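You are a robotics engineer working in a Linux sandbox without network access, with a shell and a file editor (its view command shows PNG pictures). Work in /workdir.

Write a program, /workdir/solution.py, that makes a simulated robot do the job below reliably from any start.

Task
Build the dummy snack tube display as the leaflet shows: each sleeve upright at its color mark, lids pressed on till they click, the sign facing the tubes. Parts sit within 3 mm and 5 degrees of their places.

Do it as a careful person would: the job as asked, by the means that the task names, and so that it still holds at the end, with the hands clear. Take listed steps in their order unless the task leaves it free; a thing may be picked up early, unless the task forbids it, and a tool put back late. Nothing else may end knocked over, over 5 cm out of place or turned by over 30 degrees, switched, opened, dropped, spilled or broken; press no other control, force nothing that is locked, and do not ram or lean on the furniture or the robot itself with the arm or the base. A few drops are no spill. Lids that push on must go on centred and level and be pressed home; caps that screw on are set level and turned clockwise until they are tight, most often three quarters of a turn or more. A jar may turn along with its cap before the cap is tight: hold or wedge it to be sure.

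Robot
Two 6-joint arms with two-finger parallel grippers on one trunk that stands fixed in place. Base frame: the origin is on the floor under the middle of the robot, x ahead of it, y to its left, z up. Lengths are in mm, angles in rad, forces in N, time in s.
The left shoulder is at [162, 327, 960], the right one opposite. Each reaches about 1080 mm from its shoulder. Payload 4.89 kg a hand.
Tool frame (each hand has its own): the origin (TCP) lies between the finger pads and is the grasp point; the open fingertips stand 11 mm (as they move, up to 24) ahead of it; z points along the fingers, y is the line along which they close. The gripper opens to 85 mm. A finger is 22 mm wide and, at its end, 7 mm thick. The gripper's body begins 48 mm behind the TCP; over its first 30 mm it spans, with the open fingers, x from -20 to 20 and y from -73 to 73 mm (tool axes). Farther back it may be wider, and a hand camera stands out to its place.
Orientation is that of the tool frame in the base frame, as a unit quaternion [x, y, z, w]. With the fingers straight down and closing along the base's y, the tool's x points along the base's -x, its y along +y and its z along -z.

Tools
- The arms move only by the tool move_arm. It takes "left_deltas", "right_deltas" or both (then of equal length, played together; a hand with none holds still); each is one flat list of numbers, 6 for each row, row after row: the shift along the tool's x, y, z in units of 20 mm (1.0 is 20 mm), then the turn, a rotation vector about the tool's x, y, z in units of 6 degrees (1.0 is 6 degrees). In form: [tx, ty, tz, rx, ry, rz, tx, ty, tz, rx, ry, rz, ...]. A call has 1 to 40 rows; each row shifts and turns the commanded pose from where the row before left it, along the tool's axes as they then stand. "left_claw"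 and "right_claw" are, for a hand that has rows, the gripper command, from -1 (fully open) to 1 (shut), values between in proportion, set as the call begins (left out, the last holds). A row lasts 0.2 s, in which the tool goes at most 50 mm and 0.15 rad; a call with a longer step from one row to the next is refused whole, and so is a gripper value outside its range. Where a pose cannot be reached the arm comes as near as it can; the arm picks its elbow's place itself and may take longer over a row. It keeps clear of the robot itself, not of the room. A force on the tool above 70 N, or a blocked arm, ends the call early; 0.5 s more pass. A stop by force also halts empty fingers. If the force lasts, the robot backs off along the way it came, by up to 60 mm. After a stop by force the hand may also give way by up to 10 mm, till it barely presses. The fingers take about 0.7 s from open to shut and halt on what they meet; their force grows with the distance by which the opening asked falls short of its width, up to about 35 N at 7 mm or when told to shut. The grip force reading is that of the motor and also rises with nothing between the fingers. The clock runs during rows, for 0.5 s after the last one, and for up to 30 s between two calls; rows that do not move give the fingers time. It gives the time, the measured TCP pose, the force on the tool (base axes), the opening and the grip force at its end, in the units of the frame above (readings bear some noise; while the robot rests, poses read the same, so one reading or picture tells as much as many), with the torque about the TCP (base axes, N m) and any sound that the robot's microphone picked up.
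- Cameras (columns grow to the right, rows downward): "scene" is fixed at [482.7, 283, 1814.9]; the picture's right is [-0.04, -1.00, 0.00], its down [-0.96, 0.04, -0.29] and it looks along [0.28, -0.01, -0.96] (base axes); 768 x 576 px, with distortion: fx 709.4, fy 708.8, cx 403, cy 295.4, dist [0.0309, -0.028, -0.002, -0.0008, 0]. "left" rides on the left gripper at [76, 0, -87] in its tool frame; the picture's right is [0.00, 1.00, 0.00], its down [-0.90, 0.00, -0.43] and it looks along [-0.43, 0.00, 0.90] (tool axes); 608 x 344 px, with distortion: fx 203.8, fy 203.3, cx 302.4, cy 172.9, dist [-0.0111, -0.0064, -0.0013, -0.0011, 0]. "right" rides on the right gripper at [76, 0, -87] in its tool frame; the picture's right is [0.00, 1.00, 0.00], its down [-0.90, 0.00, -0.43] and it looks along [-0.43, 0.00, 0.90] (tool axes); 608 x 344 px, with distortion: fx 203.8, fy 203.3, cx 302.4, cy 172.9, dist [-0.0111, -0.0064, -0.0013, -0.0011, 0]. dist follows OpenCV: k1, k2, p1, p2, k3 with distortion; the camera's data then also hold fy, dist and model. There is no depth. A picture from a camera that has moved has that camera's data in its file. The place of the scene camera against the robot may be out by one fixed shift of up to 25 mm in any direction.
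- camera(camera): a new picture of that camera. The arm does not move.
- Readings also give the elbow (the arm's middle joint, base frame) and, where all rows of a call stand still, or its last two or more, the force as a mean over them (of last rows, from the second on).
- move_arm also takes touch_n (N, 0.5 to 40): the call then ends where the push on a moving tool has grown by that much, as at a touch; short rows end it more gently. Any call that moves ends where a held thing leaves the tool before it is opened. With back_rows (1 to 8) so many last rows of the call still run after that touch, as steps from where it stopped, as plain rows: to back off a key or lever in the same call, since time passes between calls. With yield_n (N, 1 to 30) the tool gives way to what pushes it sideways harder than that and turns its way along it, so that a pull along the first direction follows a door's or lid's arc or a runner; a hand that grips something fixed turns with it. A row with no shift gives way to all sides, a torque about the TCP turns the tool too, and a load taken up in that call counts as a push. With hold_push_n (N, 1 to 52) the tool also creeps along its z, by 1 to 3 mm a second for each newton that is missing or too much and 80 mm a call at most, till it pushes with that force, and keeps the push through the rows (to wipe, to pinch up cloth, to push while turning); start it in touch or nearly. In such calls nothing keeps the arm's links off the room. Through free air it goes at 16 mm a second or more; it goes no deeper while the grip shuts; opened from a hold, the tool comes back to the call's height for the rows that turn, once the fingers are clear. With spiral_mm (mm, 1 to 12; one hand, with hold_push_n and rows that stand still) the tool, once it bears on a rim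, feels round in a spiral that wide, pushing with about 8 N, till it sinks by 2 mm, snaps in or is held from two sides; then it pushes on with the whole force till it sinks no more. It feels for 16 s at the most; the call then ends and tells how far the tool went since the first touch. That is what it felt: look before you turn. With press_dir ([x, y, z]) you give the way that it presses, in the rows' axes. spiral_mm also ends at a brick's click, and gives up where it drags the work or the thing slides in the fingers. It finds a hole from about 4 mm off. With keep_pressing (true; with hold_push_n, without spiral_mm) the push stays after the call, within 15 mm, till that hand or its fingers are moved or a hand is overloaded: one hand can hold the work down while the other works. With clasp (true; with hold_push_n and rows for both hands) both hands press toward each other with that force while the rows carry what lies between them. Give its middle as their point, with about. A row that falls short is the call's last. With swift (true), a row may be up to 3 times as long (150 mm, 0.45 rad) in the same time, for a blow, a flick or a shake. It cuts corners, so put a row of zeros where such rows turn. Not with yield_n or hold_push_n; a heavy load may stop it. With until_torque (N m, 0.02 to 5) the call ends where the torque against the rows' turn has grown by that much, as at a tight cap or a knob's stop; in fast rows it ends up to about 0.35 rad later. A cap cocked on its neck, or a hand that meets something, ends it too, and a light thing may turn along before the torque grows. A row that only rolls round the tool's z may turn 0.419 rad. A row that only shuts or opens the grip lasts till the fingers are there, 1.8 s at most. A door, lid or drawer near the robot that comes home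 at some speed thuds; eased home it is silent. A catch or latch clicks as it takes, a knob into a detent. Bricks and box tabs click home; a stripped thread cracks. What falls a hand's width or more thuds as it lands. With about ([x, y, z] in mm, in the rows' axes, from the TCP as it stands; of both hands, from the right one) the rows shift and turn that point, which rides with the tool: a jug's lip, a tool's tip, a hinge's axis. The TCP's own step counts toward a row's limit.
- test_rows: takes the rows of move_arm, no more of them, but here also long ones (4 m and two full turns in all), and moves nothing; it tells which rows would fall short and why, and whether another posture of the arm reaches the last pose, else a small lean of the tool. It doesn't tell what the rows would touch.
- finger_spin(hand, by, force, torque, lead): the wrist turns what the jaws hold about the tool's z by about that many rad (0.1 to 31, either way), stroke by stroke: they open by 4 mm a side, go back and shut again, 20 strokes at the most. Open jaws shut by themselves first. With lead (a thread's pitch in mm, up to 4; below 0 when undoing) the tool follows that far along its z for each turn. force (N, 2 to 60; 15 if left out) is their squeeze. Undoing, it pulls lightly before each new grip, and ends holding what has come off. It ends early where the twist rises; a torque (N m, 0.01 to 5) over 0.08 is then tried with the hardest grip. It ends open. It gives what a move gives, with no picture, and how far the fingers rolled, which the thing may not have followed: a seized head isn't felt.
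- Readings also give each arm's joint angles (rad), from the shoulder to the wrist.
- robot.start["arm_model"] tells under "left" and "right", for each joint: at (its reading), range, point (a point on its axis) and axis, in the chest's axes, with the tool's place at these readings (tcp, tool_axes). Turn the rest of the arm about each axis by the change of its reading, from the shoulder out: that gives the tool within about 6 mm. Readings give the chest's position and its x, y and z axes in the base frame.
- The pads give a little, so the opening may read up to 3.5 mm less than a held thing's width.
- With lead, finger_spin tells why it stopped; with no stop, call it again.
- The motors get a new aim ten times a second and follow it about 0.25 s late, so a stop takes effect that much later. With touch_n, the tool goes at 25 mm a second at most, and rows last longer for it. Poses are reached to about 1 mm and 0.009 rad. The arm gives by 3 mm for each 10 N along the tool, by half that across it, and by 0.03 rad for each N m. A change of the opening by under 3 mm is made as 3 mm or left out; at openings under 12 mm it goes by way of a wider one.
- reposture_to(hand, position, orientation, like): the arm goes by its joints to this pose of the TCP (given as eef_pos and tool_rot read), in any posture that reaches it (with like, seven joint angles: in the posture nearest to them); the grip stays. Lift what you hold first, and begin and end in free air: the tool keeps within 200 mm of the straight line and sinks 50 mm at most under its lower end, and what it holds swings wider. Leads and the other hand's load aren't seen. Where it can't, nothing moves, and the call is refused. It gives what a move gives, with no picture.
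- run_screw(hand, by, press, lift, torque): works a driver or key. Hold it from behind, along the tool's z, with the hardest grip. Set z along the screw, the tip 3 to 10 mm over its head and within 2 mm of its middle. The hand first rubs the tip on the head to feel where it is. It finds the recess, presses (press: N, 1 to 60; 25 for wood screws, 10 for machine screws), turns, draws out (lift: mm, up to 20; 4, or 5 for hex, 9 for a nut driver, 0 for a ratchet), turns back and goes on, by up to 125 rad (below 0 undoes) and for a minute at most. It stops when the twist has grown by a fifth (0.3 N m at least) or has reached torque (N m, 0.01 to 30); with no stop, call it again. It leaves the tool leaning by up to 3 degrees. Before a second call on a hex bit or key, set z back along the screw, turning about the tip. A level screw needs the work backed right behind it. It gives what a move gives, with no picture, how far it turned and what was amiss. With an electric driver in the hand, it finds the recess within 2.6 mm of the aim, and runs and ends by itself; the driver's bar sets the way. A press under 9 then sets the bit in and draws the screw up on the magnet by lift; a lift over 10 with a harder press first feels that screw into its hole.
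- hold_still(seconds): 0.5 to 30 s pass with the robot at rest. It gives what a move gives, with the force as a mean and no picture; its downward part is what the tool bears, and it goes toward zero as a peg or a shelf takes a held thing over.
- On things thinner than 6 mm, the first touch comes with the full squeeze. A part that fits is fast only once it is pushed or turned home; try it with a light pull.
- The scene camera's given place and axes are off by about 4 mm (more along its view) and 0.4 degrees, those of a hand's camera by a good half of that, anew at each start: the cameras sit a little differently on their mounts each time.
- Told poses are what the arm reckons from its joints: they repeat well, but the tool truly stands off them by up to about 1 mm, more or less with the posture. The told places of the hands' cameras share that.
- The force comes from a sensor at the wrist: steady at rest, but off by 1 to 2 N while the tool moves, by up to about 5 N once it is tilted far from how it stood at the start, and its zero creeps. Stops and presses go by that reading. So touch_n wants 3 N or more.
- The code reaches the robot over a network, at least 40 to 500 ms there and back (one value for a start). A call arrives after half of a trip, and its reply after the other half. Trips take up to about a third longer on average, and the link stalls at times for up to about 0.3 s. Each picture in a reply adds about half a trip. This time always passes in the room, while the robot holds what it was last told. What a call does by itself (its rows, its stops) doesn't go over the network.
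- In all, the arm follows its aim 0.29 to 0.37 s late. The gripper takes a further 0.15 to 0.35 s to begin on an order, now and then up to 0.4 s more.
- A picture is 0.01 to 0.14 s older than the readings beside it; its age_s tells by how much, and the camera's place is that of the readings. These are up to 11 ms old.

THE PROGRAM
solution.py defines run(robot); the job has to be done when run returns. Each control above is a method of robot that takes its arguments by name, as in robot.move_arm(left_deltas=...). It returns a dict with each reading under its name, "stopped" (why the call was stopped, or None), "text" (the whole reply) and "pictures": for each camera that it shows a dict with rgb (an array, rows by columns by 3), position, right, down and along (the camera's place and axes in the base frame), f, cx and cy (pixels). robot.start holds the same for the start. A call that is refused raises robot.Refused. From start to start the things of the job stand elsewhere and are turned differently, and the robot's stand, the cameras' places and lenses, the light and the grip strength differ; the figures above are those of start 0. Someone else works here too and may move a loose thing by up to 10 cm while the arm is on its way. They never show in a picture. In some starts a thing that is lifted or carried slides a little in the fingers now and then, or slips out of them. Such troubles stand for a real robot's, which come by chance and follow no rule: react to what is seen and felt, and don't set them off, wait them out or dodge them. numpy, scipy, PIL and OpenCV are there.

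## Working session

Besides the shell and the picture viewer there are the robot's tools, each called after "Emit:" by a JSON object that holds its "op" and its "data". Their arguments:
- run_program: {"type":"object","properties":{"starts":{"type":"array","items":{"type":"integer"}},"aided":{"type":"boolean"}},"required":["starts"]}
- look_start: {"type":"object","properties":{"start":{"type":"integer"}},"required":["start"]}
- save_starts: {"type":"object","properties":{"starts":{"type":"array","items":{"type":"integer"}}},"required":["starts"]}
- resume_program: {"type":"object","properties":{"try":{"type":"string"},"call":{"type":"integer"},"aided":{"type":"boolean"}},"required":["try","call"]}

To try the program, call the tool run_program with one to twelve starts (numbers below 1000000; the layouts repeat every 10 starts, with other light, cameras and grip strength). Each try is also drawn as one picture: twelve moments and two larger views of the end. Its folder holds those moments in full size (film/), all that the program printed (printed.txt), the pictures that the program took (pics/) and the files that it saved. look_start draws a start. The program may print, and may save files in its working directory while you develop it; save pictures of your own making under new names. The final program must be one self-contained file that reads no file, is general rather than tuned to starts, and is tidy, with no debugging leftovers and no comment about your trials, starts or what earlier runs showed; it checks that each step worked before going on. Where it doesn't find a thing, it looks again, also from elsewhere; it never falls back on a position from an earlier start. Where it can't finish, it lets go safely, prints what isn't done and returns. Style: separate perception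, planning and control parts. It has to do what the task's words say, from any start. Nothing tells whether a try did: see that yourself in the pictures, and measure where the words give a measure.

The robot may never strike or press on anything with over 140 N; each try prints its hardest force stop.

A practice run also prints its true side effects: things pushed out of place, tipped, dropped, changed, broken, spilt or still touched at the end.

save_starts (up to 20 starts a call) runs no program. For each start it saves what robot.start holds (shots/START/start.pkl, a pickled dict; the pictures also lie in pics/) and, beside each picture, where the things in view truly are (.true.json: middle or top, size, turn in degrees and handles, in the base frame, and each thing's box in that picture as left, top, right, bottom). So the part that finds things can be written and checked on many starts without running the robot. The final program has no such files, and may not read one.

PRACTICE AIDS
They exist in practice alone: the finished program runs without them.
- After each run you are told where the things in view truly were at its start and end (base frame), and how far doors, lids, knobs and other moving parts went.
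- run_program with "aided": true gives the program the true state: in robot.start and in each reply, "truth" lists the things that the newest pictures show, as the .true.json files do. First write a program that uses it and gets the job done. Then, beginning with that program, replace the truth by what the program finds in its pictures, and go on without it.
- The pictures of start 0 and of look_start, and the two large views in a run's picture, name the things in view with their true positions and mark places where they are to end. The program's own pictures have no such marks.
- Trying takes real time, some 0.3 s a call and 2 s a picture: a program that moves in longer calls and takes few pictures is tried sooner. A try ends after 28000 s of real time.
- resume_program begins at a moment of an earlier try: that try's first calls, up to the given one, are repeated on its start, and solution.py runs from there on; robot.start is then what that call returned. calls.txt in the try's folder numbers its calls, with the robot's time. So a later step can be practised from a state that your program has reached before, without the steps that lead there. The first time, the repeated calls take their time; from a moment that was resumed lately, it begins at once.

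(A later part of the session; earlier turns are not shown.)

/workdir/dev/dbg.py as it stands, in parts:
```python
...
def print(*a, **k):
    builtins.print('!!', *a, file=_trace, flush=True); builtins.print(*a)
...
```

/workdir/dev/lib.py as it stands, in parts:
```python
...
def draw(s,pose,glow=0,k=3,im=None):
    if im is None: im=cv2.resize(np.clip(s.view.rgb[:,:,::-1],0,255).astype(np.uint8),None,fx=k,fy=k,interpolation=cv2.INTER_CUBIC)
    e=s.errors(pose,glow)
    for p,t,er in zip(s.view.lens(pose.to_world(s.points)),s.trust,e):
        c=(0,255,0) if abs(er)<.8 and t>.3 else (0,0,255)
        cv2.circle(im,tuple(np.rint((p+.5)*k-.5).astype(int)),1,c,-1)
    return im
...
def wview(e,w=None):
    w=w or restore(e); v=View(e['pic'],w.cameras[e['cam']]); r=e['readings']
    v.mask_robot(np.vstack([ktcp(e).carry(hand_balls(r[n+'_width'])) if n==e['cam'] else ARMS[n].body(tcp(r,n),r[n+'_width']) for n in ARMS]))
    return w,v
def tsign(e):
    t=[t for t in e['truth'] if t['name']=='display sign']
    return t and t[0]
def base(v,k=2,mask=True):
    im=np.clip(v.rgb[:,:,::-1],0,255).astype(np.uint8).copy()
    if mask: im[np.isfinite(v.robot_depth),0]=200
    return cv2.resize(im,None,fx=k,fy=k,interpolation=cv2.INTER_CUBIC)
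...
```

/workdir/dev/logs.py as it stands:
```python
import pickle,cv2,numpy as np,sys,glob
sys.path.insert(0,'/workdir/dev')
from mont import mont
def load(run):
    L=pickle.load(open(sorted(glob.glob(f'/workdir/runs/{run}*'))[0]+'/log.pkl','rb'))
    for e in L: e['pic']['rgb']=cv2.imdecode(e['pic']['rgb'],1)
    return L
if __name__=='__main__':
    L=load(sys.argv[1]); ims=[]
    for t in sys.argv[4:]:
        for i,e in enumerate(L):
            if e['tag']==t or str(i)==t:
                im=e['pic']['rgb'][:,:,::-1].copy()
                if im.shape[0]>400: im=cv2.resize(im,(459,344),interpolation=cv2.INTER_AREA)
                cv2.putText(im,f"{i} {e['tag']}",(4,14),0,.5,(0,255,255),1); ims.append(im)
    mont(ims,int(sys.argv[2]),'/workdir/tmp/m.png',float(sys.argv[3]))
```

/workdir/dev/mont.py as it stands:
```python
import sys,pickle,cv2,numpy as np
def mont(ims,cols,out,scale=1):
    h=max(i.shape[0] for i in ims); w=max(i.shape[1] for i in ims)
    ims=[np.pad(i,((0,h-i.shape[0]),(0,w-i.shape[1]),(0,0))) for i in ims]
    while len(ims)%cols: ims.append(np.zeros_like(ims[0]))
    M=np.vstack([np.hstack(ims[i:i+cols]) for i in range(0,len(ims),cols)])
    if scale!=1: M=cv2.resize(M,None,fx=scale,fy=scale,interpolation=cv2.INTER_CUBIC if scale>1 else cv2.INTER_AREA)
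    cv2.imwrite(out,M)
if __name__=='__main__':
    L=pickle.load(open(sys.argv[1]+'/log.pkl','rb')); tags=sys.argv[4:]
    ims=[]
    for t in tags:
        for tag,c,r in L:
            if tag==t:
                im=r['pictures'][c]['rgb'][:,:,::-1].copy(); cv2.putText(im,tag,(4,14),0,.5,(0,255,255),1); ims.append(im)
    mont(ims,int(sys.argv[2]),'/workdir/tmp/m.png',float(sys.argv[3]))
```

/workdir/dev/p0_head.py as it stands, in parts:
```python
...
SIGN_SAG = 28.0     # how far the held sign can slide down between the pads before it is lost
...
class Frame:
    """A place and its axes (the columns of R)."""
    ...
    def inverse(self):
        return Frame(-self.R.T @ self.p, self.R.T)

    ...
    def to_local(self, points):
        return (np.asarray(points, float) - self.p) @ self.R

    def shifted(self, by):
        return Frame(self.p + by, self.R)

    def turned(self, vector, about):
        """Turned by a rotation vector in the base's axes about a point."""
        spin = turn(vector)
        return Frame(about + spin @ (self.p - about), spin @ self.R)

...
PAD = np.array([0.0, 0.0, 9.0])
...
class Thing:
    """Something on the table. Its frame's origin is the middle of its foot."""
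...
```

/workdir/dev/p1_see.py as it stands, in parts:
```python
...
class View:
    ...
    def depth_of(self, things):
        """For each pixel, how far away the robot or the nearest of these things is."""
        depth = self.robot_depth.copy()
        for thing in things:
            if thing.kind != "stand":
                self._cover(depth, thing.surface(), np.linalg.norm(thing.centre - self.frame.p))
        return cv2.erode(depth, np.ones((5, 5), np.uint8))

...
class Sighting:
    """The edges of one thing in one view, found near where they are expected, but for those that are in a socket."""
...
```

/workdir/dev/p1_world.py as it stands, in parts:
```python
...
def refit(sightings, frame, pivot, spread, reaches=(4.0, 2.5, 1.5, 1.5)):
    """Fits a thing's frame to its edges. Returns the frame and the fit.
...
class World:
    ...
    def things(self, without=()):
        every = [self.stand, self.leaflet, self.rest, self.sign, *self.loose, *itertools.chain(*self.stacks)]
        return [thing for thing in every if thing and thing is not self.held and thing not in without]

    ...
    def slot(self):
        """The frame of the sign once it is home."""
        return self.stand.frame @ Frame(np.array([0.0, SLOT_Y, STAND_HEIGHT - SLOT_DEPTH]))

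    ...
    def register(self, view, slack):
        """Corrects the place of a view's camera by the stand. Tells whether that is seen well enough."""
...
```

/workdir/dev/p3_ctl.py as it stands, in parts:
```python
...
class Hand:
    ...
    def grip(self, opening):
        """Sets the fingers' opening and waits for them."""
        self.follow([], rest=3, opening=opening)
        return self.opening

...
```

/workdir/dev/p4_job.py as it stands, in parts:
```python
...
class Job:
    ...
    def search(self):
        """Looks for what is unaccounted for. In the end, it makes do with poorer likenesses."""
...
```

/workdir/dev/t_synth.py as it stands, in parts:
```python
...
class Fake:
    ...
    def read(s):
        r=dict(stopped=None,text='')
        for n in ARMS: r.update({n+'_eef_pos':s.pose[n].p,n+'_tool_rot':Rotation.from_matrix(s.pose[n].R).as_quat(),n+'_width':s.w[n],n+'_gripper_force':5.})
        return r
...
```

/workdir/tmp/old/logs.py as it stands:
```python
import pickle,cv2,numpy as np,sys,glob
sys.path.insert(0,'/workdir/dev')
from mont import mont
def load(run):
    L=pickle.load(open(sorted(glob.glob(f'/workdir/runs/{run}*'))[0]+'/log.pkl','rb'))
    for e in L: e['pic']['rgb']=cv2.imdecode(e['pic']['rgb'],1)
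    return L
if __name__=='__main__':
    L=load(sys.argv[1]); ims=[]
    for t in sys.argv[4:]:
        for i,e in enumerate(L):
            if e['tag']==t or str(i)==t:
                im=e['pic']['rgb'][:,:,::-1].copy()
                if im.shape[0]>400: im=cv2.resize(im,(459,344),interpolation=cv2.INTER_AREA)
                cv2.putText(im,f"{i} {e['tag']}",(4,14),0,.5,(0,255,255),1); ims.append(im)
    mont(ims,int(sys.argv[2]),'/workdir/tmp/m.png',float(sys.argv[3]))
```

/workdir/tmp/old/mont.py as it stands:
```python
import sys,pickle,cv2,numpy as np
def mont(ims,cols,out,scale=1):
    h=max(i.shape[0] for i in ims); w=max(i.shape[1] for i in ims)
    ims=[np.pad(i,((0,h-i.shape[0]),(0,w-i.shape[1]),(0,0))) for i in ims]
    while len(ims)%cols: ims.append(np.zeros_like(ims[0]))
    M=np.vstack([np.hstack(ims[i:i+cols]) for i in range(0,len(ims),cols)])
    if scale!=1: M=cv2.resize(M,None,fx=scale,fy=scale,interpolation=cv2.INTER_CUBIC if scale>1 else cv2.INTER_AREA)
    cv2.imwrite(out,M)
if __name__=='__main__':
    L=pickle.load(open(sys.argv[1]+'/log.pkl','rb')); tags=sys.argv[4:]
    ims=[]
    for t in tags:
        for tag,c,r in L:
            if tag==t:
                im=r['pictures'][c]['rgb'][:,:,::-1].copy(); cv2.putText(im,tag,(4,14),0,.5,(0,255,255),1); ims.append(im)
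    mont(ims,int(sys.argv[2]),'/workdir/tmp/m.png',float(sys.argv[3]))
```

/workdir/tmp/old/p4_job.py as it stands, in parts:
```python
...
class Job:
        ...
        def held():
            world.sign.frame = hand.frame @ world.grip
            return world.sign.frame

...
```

```bash
cd /workdir/runs; sed -n '/INJECT/,$p' 052_start231/trace.txt | cut -c1-230 | head -120
```

```text
!! INJECT sag 7.0 blind True
 . 153.9 measure_sign_in_hand/look_at r n36  p[ 642.8  178.5 1010. ] e[ 0.4  0.2 -1.3] r[-4 -1  0] F[2.3 0.1 0. ] T[-2 27 20] w85.2/0.1  
 # 18 right measure_sign_in_hand/look_at cpu 24
   register True [0.8 1.1 0.9]
 . 162.5 measure_sign_in_hand/park r n36 open=85 p[ 372.  -635.1 1100.3] e[-1.6 -0.4  0.3] r[ 2  4 -1] F[ 0.1 -0.2 -0.3] T[0 2 3] w85.2/0.1  
 # 19 left find_sign_in_hand/line_up_sign cpu 24
   measure_stand True [765.2 323.8 740.9] 138.77 err[-0.8 -0.2  1.4] tilt 0
 . 164.6 find_sign_in_hand/line_up_sign l n3  p[678.5 348.8 971.2] e[ 0.2 -0.1  0. ] r[ 0 -2 -2] F[ 0.1  0.7 -0.6] T[-9  5 -9] w2.9/37.7  
 # 20 left find_sign_in_hand/line_up_sign cpu 24
   measure_stand True [765.3 323.6 740.9] 138.74 err[-0.7 -0.4  1.4] tilt 0
 . 171.2 find_sign_in_hand/lower_sign l n40 touch=3 p[678.4 348.8 936.2] e[ 0.1  0.  33.6] r[ 3 -1 -2] F[0.2 0.3 0.8] T[-2  9 -2] w2.9/37.6 TOUCH 
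   lower_sign 6.1
 . 172.8 insert_sign/find_sign_in_hand l n4  p[678.8 348.7 941.4] e[ 0.4 -0.1  0.2] r[ 0 -2 -2] F[ 0.2  0.5 -0.9] T[-8  8 -7] w2.9/37.9  
 . 180.9 measure_sign_in_hand/look_at r n36  p[ 638.8  178.8 1012.3] e[-3.3  0.4  0.7] r[1 4 0] F[2.  0.  0.3] T[-3 22 17] w85.2/0.1  
 # 21 right measure_sign_in_hand/look_at cpu 24
   true sign in slot [ 4.1 -8.1 28. ] tilt 3
   register True [0.6 0.9 1.2]
 . 189.5 measure_sign_in_hand/park r n36 open=85 p[ 375.6 -634.8 1099.3] e[ 1.9 -0.1 -0.7] r[ 4  4 -2] F[-0.1  0.1  0.2] T[-2 -1  3] w85.2/0.1  
 # 22 left find_sign_in_hand/line_up_sign cpu 25
   true sign in slot [ 4.1 -8.1 27. ] tilt 3
   measure_stand True [765.4 323.8 740.7] 138.67 err[-0.6 -0.2  1.2] tilt 0
 . 192.1 find_sign_in_hand/lower_sign l n23 touch=3 p[678.6 348.9 936.3] e[ 0.1 -0.1 28.4] r[ 3 -1 -1] F[0.5 0.4 0.3] T[-4 11 -6] w2.9/37.6 TOUCH 
   lower_sign 0.3
 . 193.8 insert_sign/find_sign_in_hand l n4  p[678.5 348.8 940.7] e[-0.1 -0.1 -0.6] r[ 0 -2 -1] F[ 0.2  0.6 -1. ] T[-8  4 -5] w2.9/37.7  
 # 23 left insert_sign/line_up_sign cpu 25
   true sign in slot [ 3.4 -7.3 27. ] tilt 3
   measure_stand True [765.3 324.  740.7] 138.68 err[-0.7  0.   1.2] tilt 0
 . 195.9 insert_sign/line_up_sign l n4  p[673.6 343.4 939.5] e[0.5 0.2 0.4] r[ 0 -1 -1] F[ 0.6  1.  -0.5] T[-10  15  -9] w2.9/37.4  
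 # 24 left insert_sign/line_up_sign cpu 25
   true sign in slot [ 3.9 -0.2 26. ] tilt 3
   measure_stand True [765.7 323.6 740.6] 138.73 err[-0.3 -0.4  1.1] tilt 0
 . 197.9 insert_sign/line_up_sign l n3  p[673.3 342.6 939.2] e[-0.2 -0.2  0.2] r[ 0 -2 -1] F[ 0.6  0.8 -0.5] T[-9 14 -9] w2.9/37.2  
 # 25 left insert_sign/line_up_sign cpu 25
   true sign in slot [ 4.   1.2 26. ] tilt 3
   measure_stand True [765.4 323.4 740.7] 138.81 err[-0.6 -0.6  1.2] tilt 0
 . 201.3 insert_sign/lower_sign l n10 touch=3 p[672.5 342.3 929.1] e[-0.6 -0.1 -0.1] r[ 0 -1 -1] F[ 0.3  0.6 -0.1] T[-5  7 -4] w2.9/37.7  
   lower_sign -6.9
 # 26 left add_sign/insert_sign cpu 25
   true sign in slot [ 4.   1.2 15. ] tilt 3
 . 203.6 add_sign/insert_sign l n5 touch=5 p[668.7 347.8 930. ] e[1.6 0.1 1. ] r[-12 -16   0] F[ 3.4 -2.3  0.2] T[-44 -35  -7] w2.9/37.4  
 . 206.7 add_sign/insert_sign l n11 touch=5 p[682.3 335.1 927.4] e[ 1.1 -0.2  0.2] r[-4 -9 -1] F[ 2.2 -0.5 -1.2] T[-43 -30  -5] w2.9/37.7  
 . 208.0 add_sign/insert_sign l n2  p[683.3 334.3 927.3] e[ 1.1 -0.1  0.1] r[-3 -5 -2] F[ 1.6 -0.4 -0.6] T[-28 -16  -6] w2.9/37.2  
 . 209.6 add_sign/insert_sign l n7 touch=5 p[683.1 334.8 924.7] e[ 0.9  0.4 10.5] r[-6 -8  0] F[0.2 0.2 1.1] T[-22 -17  -3] w2.9/37.6 TOUCH 
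 # 27 left add_sign/insert_sign cpu 25
   true sign in slot [-3.9  0.2  4. ] tilt 2
 . 218.1 measure_sign_in_hand/look_at r n36  p[ 644.5  178.3 1012.4] e[2.2 0.1 1. ] r[ 5  1 -2] F[ 2.  -0.1  0.1] T[ 0 22 18] w85.2/0.0  
 # 28 right measure_sign_in_hand/look_at cpu 25
   true sign in slot [-3.9  0.2  4. ] tilt 2
   register True [0.8 0.2 1.4]
   measure_held None same err[ 0.5 -1.2  3.9] tilt 2
 . 226.8 measure_sign_in_hand/park r n36 open=85 p[ 374.1 -635.  1099.2] e[ 0.4 -0.2 -0.8] r[-1  3  1] F[ 0.6  0.1 -0.1] T[-2  9  4] w85.2/0.0  
!! setting up the sign: the sign doesn't go down the slot
--- step 2 call 75: getting clear
--- step 3 call 75: setting up the sign
 . 229.2 add_sign/carry l n7  p[682.4 334.8 972.9] e[-0.4 -0.2 -0.4] r[1 4 5] F[ 0.5  0.6 -1.2] T[-11   8  -8] w2.9/37.8  
 . 230.6 add_sign/carry l n3  p[678.9 348.7 969.3] e[-0.1  0.3 -0.7] r[1 2 3] F[ 0.1  0.  -0.6] T[-1  5 -2] w2.9/37.6  
 . 238.8 measure_sign_in_hand/look_at r n36  p[ 642.3  178.2 1011.3] e[ 0.   0.1 -0.1] r[-3  3 -1] F[ 1.9 -0.2  0.4] T[-1 22 20] w85.2/0.2  
 # 29 right measure_sign_in_hand/look_at cpu 25
   register True [1.1 0.5 1.1]
   measure_held None same err[ 0.6 -0.5  4.1] tilt 3
 . 247.3 measure_sign_in_hand/park r n36 open=85 p[ 374.  -634.8 1098.4] e[ 0.4  0.  -1.6] r[3 4 5] F[ 0.2 -0.1 -0.2] T[-2  0  2] w85.2/0.0  
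 # 30 left find_sign_in_hand/line_up_sign cpu 25
   measure_stand True [763.7 325.3 740.7] 138.08 err[-0.3 -0.7  1.2] tilt 0
 . 249.3 find_sign_in_hand/line_up_sign l n3  p[678.4 350.7 969.4] e[ 0.3 -0.8  0.1] r[1 1 3] F[ 0.5  0.  -0.7] T[ 1  9 -2] w2.9/38.0  
 # 31 left find_sign_in_hand/line_up_sign cpu 26
   measure_stand True [763.5 325.4 740.9] 138.04 err[-0.5 -0.6  1.4] tilt 0
 . 251.3 find_sign_in_hand/line_up_sign l n3  p[678.  352.  969.1] e[ 0.2  0.3 -0.4] r[0 1 2] F[ 0.5  0.2 -0.8] T[-2  7 -3] w2.9/37.7  
 # 32 left find_sign_in_hand/line_up_sign cpu 26
   measure_stand True [763.5 325.3 741. ] 138.08 err[-0.5 -0.7  1.5] tilt 0
 . 257.4 find_sign_in_hand/lower_sign l n40 touch=3 p[678.2 351.7 936.1] e[ 0.4  0.2 28.1] r[0 1 2] F[0.3 0.2 1.1] T[ 0 13 -2] w2.9/37.9 TOUCH 
   lower_sign -0.1
 . 259.0 insert_sign/find_sign_in_hand l n4  p[679.  351.2 940.9] e[ 0.8 -0.5 -0.2] r[0 1 2] F[ 0.   0.2 -0.5] T[-3  5 -4] w2.9/37.7  
 # 33 left insert_sign/line_up_sign cpu 26
   true sign in slot [  2.6 -10.1  27. ] tilt 3
   measure_stand True [763.4 325.5 740.8] 138.11 err[-0.6 -0.5  1.3] tilt 0
 . 261.2 insert_sign/line_up_sign l n4  p[672.6 345.6 939.3] e[ 0.2 -0.1  0.2] r[0 1 2] F[ 0.9  0.7 -0.7] T[-8 16 -7] w2.9/37.5  
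 # 34 left insert_sign/line_up_sign cpu 26
   true sign in slot [ 3.  -1.6 26. ] tilt 3
   measure_stand True [763.2 325.4 740.8] 138.08 err[-0.8 -0.6  1.3] tilt 0
 . 264.7 insert_sign/lower_sign l n10 touch=3 p[672.  345.3 930.1] e[-0.3 -0.3  0.7] r[-1  1 -1] F[ 0.  -0.1  0.3] T[ -6  13 -10] w2.9/37.1  
   lower_sign -5.9
 # 35 left add_sign/insert_sign cpu 26
   true sign in slot [ 3.1 -0.2 16. ] tilt 3
 . 267.1 add_sign/insert_sign l n5 touch=5 p[667.7 349.6 929.6] e[ 2.5 -1.8  0.6] r[-12 -12  -2] F[ 1.3 -0.4  0.1] T[-16   3 -12] w2.9/37.1 TOUCH 
 . 270.2 add_sign/insert_sign l n11 touch=5 p[681.1 337.5 927. ] e[ 0.2 -0.2 -0.7] r[-8 -4 -3] F[ 1.  -1.6 -0.2] T[-25  -7 -28] w3.1/37.5  
 . 271.7 add_sign/insert_sign l n3  p[682.  336.5 926.9] e[-0.5  0.2 -0.8] r[-1  3 -2] F[-0.5  0.  -0.1] T[-12   8 -28] w3.1/37.9  
 . 273.3 add_sign/insert_sign l n7 touch=5 p[682.2 335.9 924.3] e[-0.3 -0.4  9.6] r[-3 -3 -4] F[0.  0.1 1.2] T[-17   1 -28] w3.1/38.1 TOUCH 
 # 36 left add_sign/insert_sign cpu 26
   true sign in slot [-3.9  0.2  4. ] tilt 2
 . 282.0 measure_sign_in_hand/look_at r n36  p[ 635.7  182.4 1011.7] e[-4.   1.9  0.2] r[5 6 5] F[2.2 0.  0.5] T[-5 26 20] w85.2/0.1  
 # 37 right measure_sign_in_hand/look_at cpu 26
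   true sign in slot [-3.9  0.2  4. ] tilt 2
   register True [0.6 0.5 1.4]
   measure_held None same err[ 0.9 -0.7  2.9] tilt 2
 . 290.6 measure_sign_in_hand/park r n36 open=85 p[ 377.7 -636.6 1098.5] e[ 4.1 -1.8 -1.5] r[2 5 5] F[ 0.   0.1 -0.3] T[-1  1  2] w85.2/0.0  
!! setting up the sign: the sign doesn't go down the slot
--- step 4 call 100: getting clear
--- step 5 call 100: setting up the sign
 . 293.1 add_sign/carry l n8  p[682.3 336.1 973.2] e[ 0.1 -0.1 -0.6] r[-1  2  7] F[ 0.4  0.3 -1.1] T[-2  9 -3] w2.9/37.6  
 . 294.6 add_sign/carry l n3  p[677.  351.9 970.1] e[-0.2  0.4  0. ] r[ 0 -1  3] F[ 0.  -0.2 -0.7] T[ 4  3 -1] w2.9/38.5  
 . 302.3 measure_sign_in_hand/look_at r n34  p[616.3 153.1 978.8] e[-0.3 -0.  -0.2] r[1 3 2] F[2.6 0.2 1.1] T[-11  30  25] w85.2/0.0  
 # 38 right measure_sign_in_hand/look_at cpu 26
   register True [0.9 0.9 1.1]
   measure_held None same err[ 0.3 -0.9  3.2] tilt 3
 . 310.5 measure_sign_in_hand/park r n34 open=85 p[ 378.2 -635.9 1098.2] e[ 4.6 -1.1 -1.8] r[5 4 0] F[ 0.4  0.  -0.3] T[-1  5  4] w85.2/0.1  
 # 39 left find_sign_in_hand/line_up_sign cpu 27
   measure_stand True [762.5 326.2 741.1] 137.99 err[-0.5 -0.8  1.6] tilt 0
 . 316.9 find_sign_in_hand/lower_sign l n40 touch=3 p[677.9 351.1 936.1] e[ 1.4 -1.3 28. ] r[1 2 1] F[0.6 0.4 1.3] T[-4 15 -6] w2.9/37.9 TOUCH 
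   lower_sign -0.2
 . 318.6 insert_sign/find_sign_in_hand l n4  p[677.4 351.1 941.1] e[-0.5  0.   0. ] r[0 3 0] F[ 0.5  0.4 -0.6] T[-8 12 -7] w2.9/37.8  
 # 40 left insert_sign/line_up_sign cpu 27
   true sign in slot [ 1.3 -7.2 28. ] tilt 3
   measure_stand True [762.3 326.9 740.6] 137.98 err[-0.7 -0.1  1.1] tilt 0
 . 320.8 insert_sign/line_up_sign l n4  p[671.  347.2 938.5] e[ 0.1  0.1 -0.4] r[1 0 1] F[ 0.5  0.6 -0.2] T[-8 13 -5] w2.9/38.2  
 # 41 left insert_sign/line_up_sign cpu 27
   true sign in slot [ 3.1 -0.2 25. ] tilt 3
   measure_stand True [762.3 326.2 740.7] 138.02 err[-0.7 -0.8  1.2] tilt 0
 . 324.1 insert_sign/lower_sign l n10 touch=3 p[670.8 346.6 928.9] e[-0.3  0.2  0.4] r[0 1 1] F[ 0.5  0.4 -0.1] T[-2 13 -5] w2.9/37.9  
   lower_sign -7.1
 # 42 left add_sign/insert_sign cpu 27
```

```bash
cd /workdir/runs; for s in 220 222 229 233 234; do echo == $s; grep -E "INJECT|measure_held|lower_sign [-0-9]|sign_lean|^!!" 052_start$s/trace.txt | cut -c1-160; grep "true sign in slot" 052_start$s/trace.txt | tail -1; done
```

```text
== 220
!! INJECT sag 11.7 blind False
   measure_held None SLID [-18.3  -0.   12.8] 4.3 err[ 0.5  0.8 -1. ] tilt 0
   lower_sign -2.2
   lower_sign -2.3
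   lower_sign -2.2
   lower_sign -2.4
   measure_held None SLID [-11.1  -0.   -1. ] 3.9 err[-0.1  0.5  0.6] tilt 1
   lower_sign -0.4
   lower_sign -6.2
   measure_held None same err[0.3 0.8 0.3] tilt 0
   sign_lean -1.6 foot [-0.4  0.2  0.4]
   sign_lean -1.6 foot [-0.4  0.2  0.4]
!! Not done: weight 1, weight 2, weight 3, core 1, core 2, core 3, sleeve 1, sleeve 2, sleeve 3, lid 1, lid 2, lid 3, the press on lid 1, the press on lid 2, th
   true sign in slot [-0.4 -1.   0. ] tilt 1
== 222
!! INJECT sag 8.7 blind False
   measure_held None SLID [-2.6  0.   9.8] 0.0 err[ 0.2  1.1 -0.9] tilt 5
   lower_sign -1.5
   lower_sign -7.6
   measure_held None same err[-0.3 -0.1 -1.3] tilt 0
   sign_lean -0.9 foot [-0.2 -0.1 -0.1]
   sign_lean -0.9 foot [-0.2 -0.1 -0.1]
!! Not done: weight 1, weight 2, weight 3, core 1, core 2, core 3, sleeve 1, sleeve 2, sleeve 3, lid 1, lid 2, lid 3, the press on lid 1, the press on lid 2, th
   true sign in slot [ 0. -1.  0.] tilt 1
== 229
!! INJECT sag 5.4 blind False
   measure_held None SLID [ 0.4 -0.   6.1] 0.3 err[ 0.8 -0.2 -1.1] tilt 5
   lower_sign -0.9
   lower_sign -7.0
   measure_held None same err[ 1.1 -0.3 -0.8] tilt 0
   sign_lean -1.0 foot [-0.6 -0.1 -0.1]
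   sign_lean -1.0 foot [-0.6 -0.1 -0.1]
!! Not done: weight 1, weight 2, weight 3, core 1, core 2, core 3, sleeve 1, sleeve 2, sleeve 3, lid 1, lid 2, lid 3, the press on lid 1, the press on lid 2, th
   true sign in slot [-0.  -0.8  0. ] tilt 1
== 233
!! INJECT sag 13.5 blind True
   lower_sign 13.5
   lower_sign 0.2
   lower_sign -6.9
   measure_held None same err[-0.3 -0.9 -1. ] tilt 0
   sign_lean -1.4 foot [-0.3  0.2  0.3]
   sign_lean -1.4 foot [-0.3  0.2  0.3]
!! Not done: weight 1, weight 2, weight 3, core 1, core 2, core 3, sleeve 1, sleeve 2, sleeve 3, lid 1, lid 2, lid 3, the press on lid 1, the press on lid 2, th
   true sign in slot [ 0.2 -2.   0. ] tilt 1
== 234
   measure_held None same err[ 0.9 -0.4  0.7] tilt 0
!! INJECT sag 8.0 blind False
   measure_held None SLID [ 2.6 -0.  10. ] 0.0 err[ 0.2 -0.4 -1.2] tilt 5
   lower_sign -1.4
   lower_sign -7.1
   measure_held None same err[-0.7 -0.1 -1.4] tilt 0
   sign_lean -0.8 foot [ 0.8 -0.1 -0.2]
   sign_lean -0.8 foot [ 0.8 -0.1 -0.2]
!! Not done: weight 1, weight 2, weight 3, core 1, core 2, core 3, sleeve 1, sleeve 2, sleeve 3, lid 1, lid 2, lid 3, the press on lid 1, the press on lid 2, th
   true sign in slot [ 0.5 -2.   0. ] tilt 1
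```

```bash
cd /workdir/dev; grep -n "def measure_held_sign" -A32 p1_world.py; grep -n "def measure_held(" -A26 p1_world.py; python3 logs.py 052_start231 2 1.3 18 21 28 29
```

```text
477:    def measure_held_sign(self, view, tool):
478-        """The same for the sign. Held off its middle, it is much more likely to turn than to slide."""
479-        before, pads = tool @ self.grip, tool @ Frame(PAD)
480-        sighting = Sighting(view, "sign", view.depth_of(self.things()), self.stand, aloft=True)
481-        slides = ([way * before.R[:, 0] for way in (0, -8, -4, 4, 8)]
482-                  + [way * before.R[:, 2] for way in np.arange(8, -SIGN_SAG, -4) if way])
483-
484-        def fitted(angle, slide):
485-            frame, fit = refit([sighting], before.turned(angle * tool.R[:, 1], pads.p).shifted(slide), pads,
486-                               [0.7, 0.8, 0.7, 0.003, 0.015 if angle else 0.004, 0.003, 0.3], (2.5, 2.0, 1.5, 1.5))
487-            doubt = 0.08 * bool(angle) + 0.3 * abs(angle) + 0.17 * slide.any()
488-            return fit.match * (fit.count > 40) - doubt, frame
489-
490-        score, frame = unmoved = fitted(0.0, slides[0])
491-        if score < 0.6:
492-            tries = [fitted(angle, slide) for angle in np.radians(np.arange(-15, 16, 1.5)) for slide in slides]
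493-            score, frame = max(tries, key=lambda fit: fit[0])
494-        if score > max(unmoved[0], 0.25):
495-            self.grip = between_pads(tool.inverse() @ frame)
496-        self.held.frame = tool @ self.grip
497-
498-    def measure_placed(self, view, part, index):
499-        """Fits a part that has just been let go at a pocket. Tells whether it is seen in its place.
500-
501-        Glare may wash out most of a weight's edges against the white stand.
502-        """
503-        depth = view.depth_of([thing for thing in self.things([part])
504-                               if np.linalg.norm((thing.frame.p - part.frame.p)[:2]) > 20])
505-        slack, least = (0.4, 0.15) if part.kind == "weight" else (1.5, 0.3)
506-        frame, fit = refit([Sighting(view, part.kind, depth)], part.frame, Frame(part.centre),
507-                           [slack, slack, slack / 2, 0, 0, 0, 0.3], (3.5, 2.0, 1.5, 1.5))
508-        part.frame = frame
509-        return (min(edge_scores(view, part.kind, frame.p[None], frame.R, depth)[0][0], fit.match) > least
449:    def measure_held(self, view, tool):
450-        """Sees whether the held part has slid or turned between the pads, and how. Tells whether it is seen.
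451-
452-        A slide is believed only if it suits the picture clearly better, a turn the more so, above all a lid's.
453-        """
454-        kind, before, depth = self.held.kind, tool @ self.grip, view.depth_of([])
455-        pads, slack = tool @ Frame(np.array([0.0, 0.0, 8.0])), np.array([2, 0.3, 2, 0.004, 0.025, 0])
456-
457-        def fitted(frame, shares, doubt):
458-            sighting = Sighting(view, kind, depth, self.stand, aloft=True)
459-            frame, fit = refit([sighting], frame, pads, [*slack * shares, 0.3], (2.5, 2.0, 1.5, 1.5))
460-            return fit.match - doubt - (1.2 if kind == "lid" else 0.3) * angle_between(frame, before), fit.match, frame
461-
462-        def slid(angle):
463-            tipped = before.turned(angle * tool.R[:, 1], pads.p)
464-            places = tipped.p + grid(np.arange(-15, 16, 1.5), [0], np.arange(-12, 25, 1.5)) @ tool.R.T
465-            return Frame(places[edge_scores(view, kind, places, tipped.R, depth, aloft=True)[0].argmax()], tipped.R)
466-
467-        tries = [unmoved := fitted(before, [0.2, 1, 0.2, 1, 0.15, 1], 0.0)]
468-        if unmoved[1] < 0.8:
469-            tries += [fitted(frame, [1, 1, 1, 1, 0.1, 1], 0.05) for frame in (before, slid(0.0))]
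470-            tries += [fitted(slid(angle), 1, 0.1) for angle in np.radians(np.arange(-33, 34, 3))]
471-        _, match, frame = best = max(tries, key=lambda fit: fit[0])
472-        if match > 0.28 and best is not unmoved:
473-            self.grip = tool.inverse() @ frame
474-        self.held.frame = tool @ self.grip
475-        return match > 0.28
```

View /workdir/dev/tmp/m.png

```text
The path /workdir/dev/tmp/m.png does not exist. Please provide a valid path.
```

```bash
cd /workdir/dev; cat logs.py | head -30; ls -la tmp/m.png /workdir/tmp/m.png /tmp/m.png 2>&1
```

```text
import pickle,cv2,numpy as np,sys,glob
sys.path.insert(0,'/workdir/dev')
from mont import mont
def load(run):
    L=pickle.load(open(sorted(glob.glob(f'/workdir/runs/{run}*'))[0]+'/log.pkl','rb'))
    for e in L: e['pic']['rgb']=cv2.imdecode(e['pic']['rgb'],1)
    return L
if __name__=='__main__':
    L=load(sys.argv[1]); ims=[]
    for t in sys.argv[4:]:
        for i,e in enumerate(L):
            if e['tag']==t or str(i)==t:
                im=e['pic']['rgb'][:,:,::-1].copy()
                if im.shape[0]>400: im=cv2.resize(im,(459,344),interpolation=cv2.INTER_AREA)
                cv2.putText(im,f"{i} {e['tag']}",(4,14),0,.5,(0,255,255),1); ims.append(im)
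    mont(ims,int(sys.argv[2]),'/workdir/tmp/m.png',float(sys.argv[3]))
ls: cannot access 'tmp/m.png': No such file or directory
ls: cannot access '/tmp/m.png': No such file or directory
-rw-r--r-- 1 agent agent 1955619 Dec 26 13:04 /workdir/tmp/m.png
```

View /workdir/tmp/m.png

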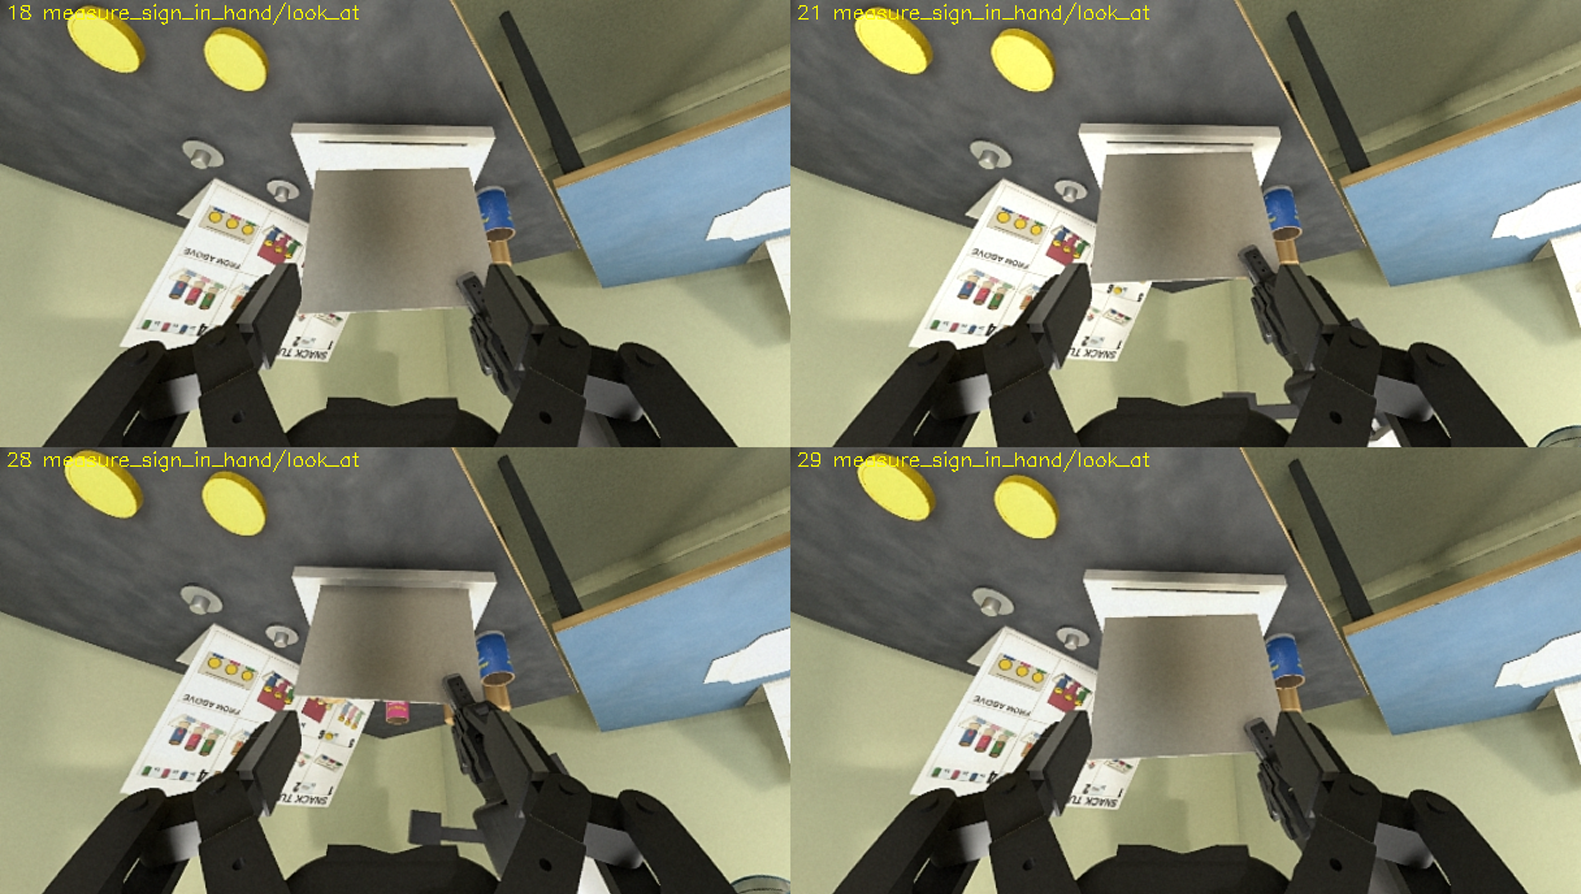

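```bash
cd /workdir/dev; cat > t_hs.py <<'E'
from lib import *
L=load(sys.argv[1]); ims=[]
for i in map(int,sys.argv[2:]):
    e=L[i]; w,v=wview(e); w.register(v,v.calibration.slack)
    tool=w.held.frame@w.grip.inverse()
    before, pads = tool @ w.grip, tool @ Frame(PAD)
    sighting = Sighting(v, "sign", v.depth_of(w.things()), w.stand, aloft=True)
    slides = ([way * before.R[:, 0] for way in (0, -8, -4, 4, 8)] + [way * before.R[:, 2] for way in np.arange(8, -SIGN_SAG, -4) if way])
    res=[]
    for angle in np.radians(np.arange(-15,16,1.5)):
        for slide in slides:
            frame, fit = refit([sighting], before.turned(angle * tool.R[:, 1], pads.p).shifted(slide), pads,[0.7, 0.8, 0.7, 0.003, 0.015 if angle else 0.004, 0.003, 0.3], (2.5, 2.0, 1.5, 1.5))
            doubt = 0.08 * bool(angle) + 0.3 * abs(angle) + 0.17 * slide.any()
            res.append((fit.match-doubt,fit.match,fit.count,np.degrees(angle),before.R.T@slide,frame))
    un=[r for r in res if abs(r[3])<1e-6 and not r[4].any()][0]
    res.sort(key=lambda r:-r[0]); t=tsign(e)
    print(i,'truth',t and (t['centre'],t['tilt']))
    for r in [un]+res[:5]: print('  ',np.round(r[:4],2),r[4],Thing('sign',r[5]).centre,np.degrees(r[5].tilt).round(1))
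    for r in (un,max(res,key=lambda r:r[1])):
        s=Sighting(v,"sign",v.depth_of(w.things()),w.stand,aloft=True); pose=v.frame.inverse()@r[5]; s.search(pose,1.5)
        ims.append(draw(s,pose,0,3,base(v,3))[200:850,550:1250])
mont(ims,2,'/workdir/tmp/m.png',1)
E
python3 t_hs.py 052_start231 28 29
```

```text
28 truth ([736.0, 289.0, 840.0], 2)
   [  0.69   0.69 258.     0.  ] [0. 0. 0.] [735.5  286.85 841.87] 1.0
   [  0.7   0.8 259.   -3. ] [0. 0. 0.] [736.47 287.26 841.15] 2.0
   [  0.7    0.79 259.    -1.5 ] [0. 0. 0.] [736.38 287.22 841.18] 1.9
   [  0.69   0.69 258.     0.  ] [0. 0. 0.] [735.5  286.85 841.87] 1.0
   [  0.53   0.79 260.    -1.5 ] [-4.  0.  0.] [737.24 287.38 840.95] 2.4
   [  0.53   0.79 259.    -1.5 ] [ 0.  0. -4.] [736.92 287.7  840.34] 1.6
29 truth ([738.0, 297.0, 891.0], 3)
   [  0.66   0.66 307.     0.  ] [0. 0. 0.] [738.66 296.26 893.46] 4.4
   [  0.73   0.81 309.    -1.5 ] [0. 0. 0.] [739.46 296.6  891.48] 3.6
   [  0.72   0.81 309.    -3.  ] [0. 0. 0.] [738.98 296.48 891.64] 3.6
   [  0.66   0.66 307.     0.  ] [0. 0. 0.] [738.66 296.26 893.46] 4.4
   [  0.58   0.75 310.     0.  ] [ 0. -0. -4.] [739.42 297.04 890.97] 4.4
   [  0.56   0.65 307.     1.5 ] [0. 0. 0.] [738.71 296.27 893.57] 4.2
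```

View /workdir/tmp/m.png

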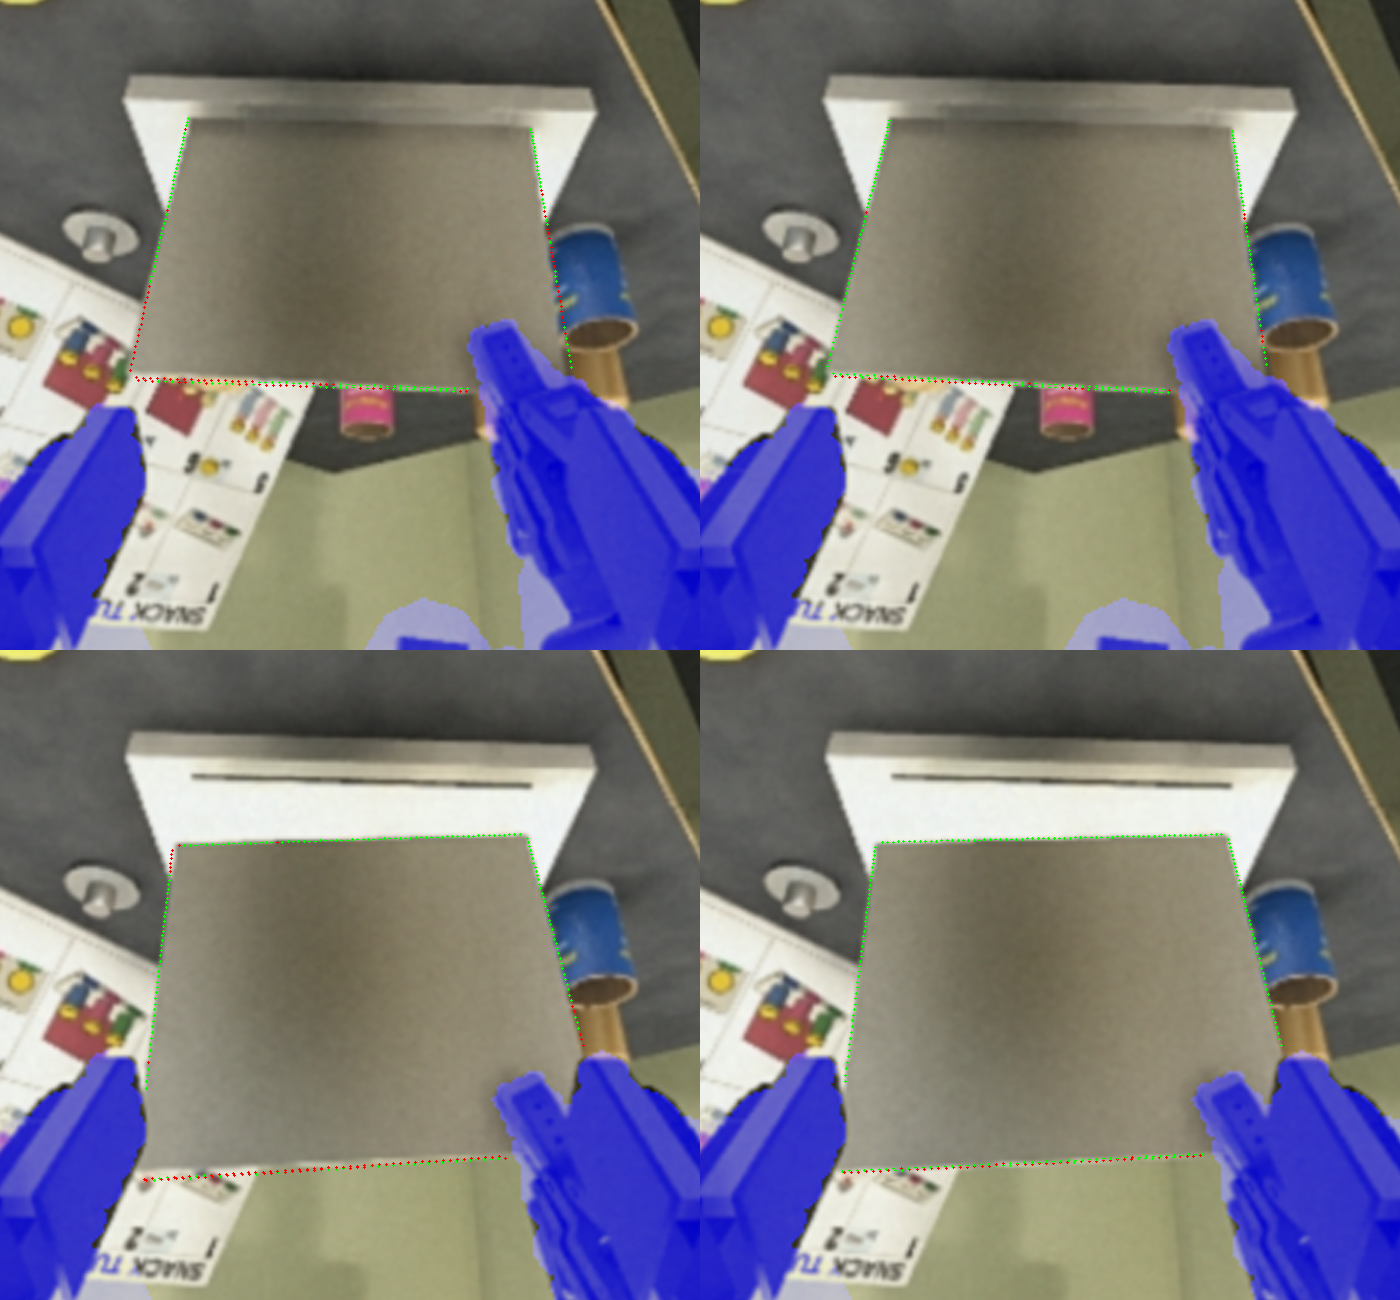

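```bash
cd /workdir/dev; ls -d ../runs/*/ | sed 's/.*runs\///; s/_.*//' | uniq -c | tr '\n' ' '; echo; grep -l "measure_sign_in_hand" ../runs/*/trace.txt | wc -l; du -sh ../runs; cat > t_hs2.py <<'E'
from lib import *
from multiprocessing import Pool
def job(path):
    out=[]; run=path.split('/')[-2]
    try: L=pickle.load(open(path.replace('trace.txt','log.pkl'),'rb'))
    except Exception: return out
    for i,e in enumerate(L):
        if 'measure_sign_in_hand' not in e['tag']: continue
        try:
            e['pic']['rgb']=cv2.imdecode(e['pic']['rgb'],1)
            w,v=wview(e)
            if not w.register(v,v.calibration.slack): out.append(f'{run} {i} {e["cam"]} noreg'); continue
            tool=w.held.frame@w.grip.inverse()
            before, pads = tool @ w.grip, tool @ Frame(PAD)
            sighting = Sighting(v, "sign", v.depth_of(w.things()), w.stand, aloft=True)
            def fitted(angle,free):
                frame, fit = refit([sighting], before.turned(angle * tool.R[:, 1], pads.p), pads,[0.7, 0.8, 0.7, 0.003, 0.015 if free else 0.004, 0.003, 0.3], (2.5, 2.0, 1.5, 1.5))
                a=np.degrees(Rotation.from_matrix(frame.R@before.R.T).as_rotvec()@tool.R[:,1])
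                return fit.match,fit.count,a,frame
            un=fitted(0,False); best=max((fitted(a,True) for a in np.radians(np.arange(-6,6.1,1.5))),key=lambda r:r[0])
            t=tsign(e); slot=w.slot()
            def err(f): return (slot.R.T@(Thing('sign',f).centre-t['centre']))[[0,2]].round(1) if t else ''
            out.append(f"{run} {i} {e['cam'][0]} h{slot.to_local(before.p)[2]:3.0f} un {un[0]:.2f} n{un[1]} a{un[2]:5.1f} | free {best[0]:.2f} a{best[2]:5.1f} | errs prior {err(before)} un {err(un[3])} free {err(best[3])} tilt {np.degrees(before.tilt):.1f} true {t and t['tilt']}")
        except Exception as x: out.append(f'{run} {i} {x!r}')
    return out
if __name__=='__main__':
    paths=[p for p in sorted(glob.glob('/workdir/runs/*/trace.txt')) if p.split('/')[-2][:3]>=sys.argv[1] and 'measure_sign_in_hand' in open(p).read()]
    with Pool(4) as P:
        for o in P.imap(job,paths):
            for l in o: print(l)
E
nproc; timeout 550 python3 t_hs2.py 030 > ../tmp/hs2.txt; wc -l ../tmp/hs2.txt; awk '{print}' ../tmp/hs2.txt | grep -v free | head
```

```text
      1 002       1 003       1 004       1 005       1 006       1 007       8 008       1 009       1 010       2 011       2 012       2 013       1 014       1 015       1 016       7 017       2 018       1 019       1 020      10 021       1 022       1 023       1 024       1 025      10 026       1 027       1 028       1 029       1 030       1 031       4 032       4 033       2 034       5 035       6 036       6 037       1 038       1 039       1 040      10 041       3 042      10 043       6 044       4 045       3 046       2 047       4 048      10 049       8 050       2 051       6 052 
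85
9.0G	../runs
2
185 ../tmp/hs2.txt
050_start221 18 right noreg
050_start221 24 right noreg
050_start221 32 right noreg
050_start221 41 right noreg
050_start221 49 right noreg
050_start221 58 right noreg
050_start221 67 right noreg
050_start221 75 right noreg
050_start221 84 right noreg
050_start221 93 right noreg
```

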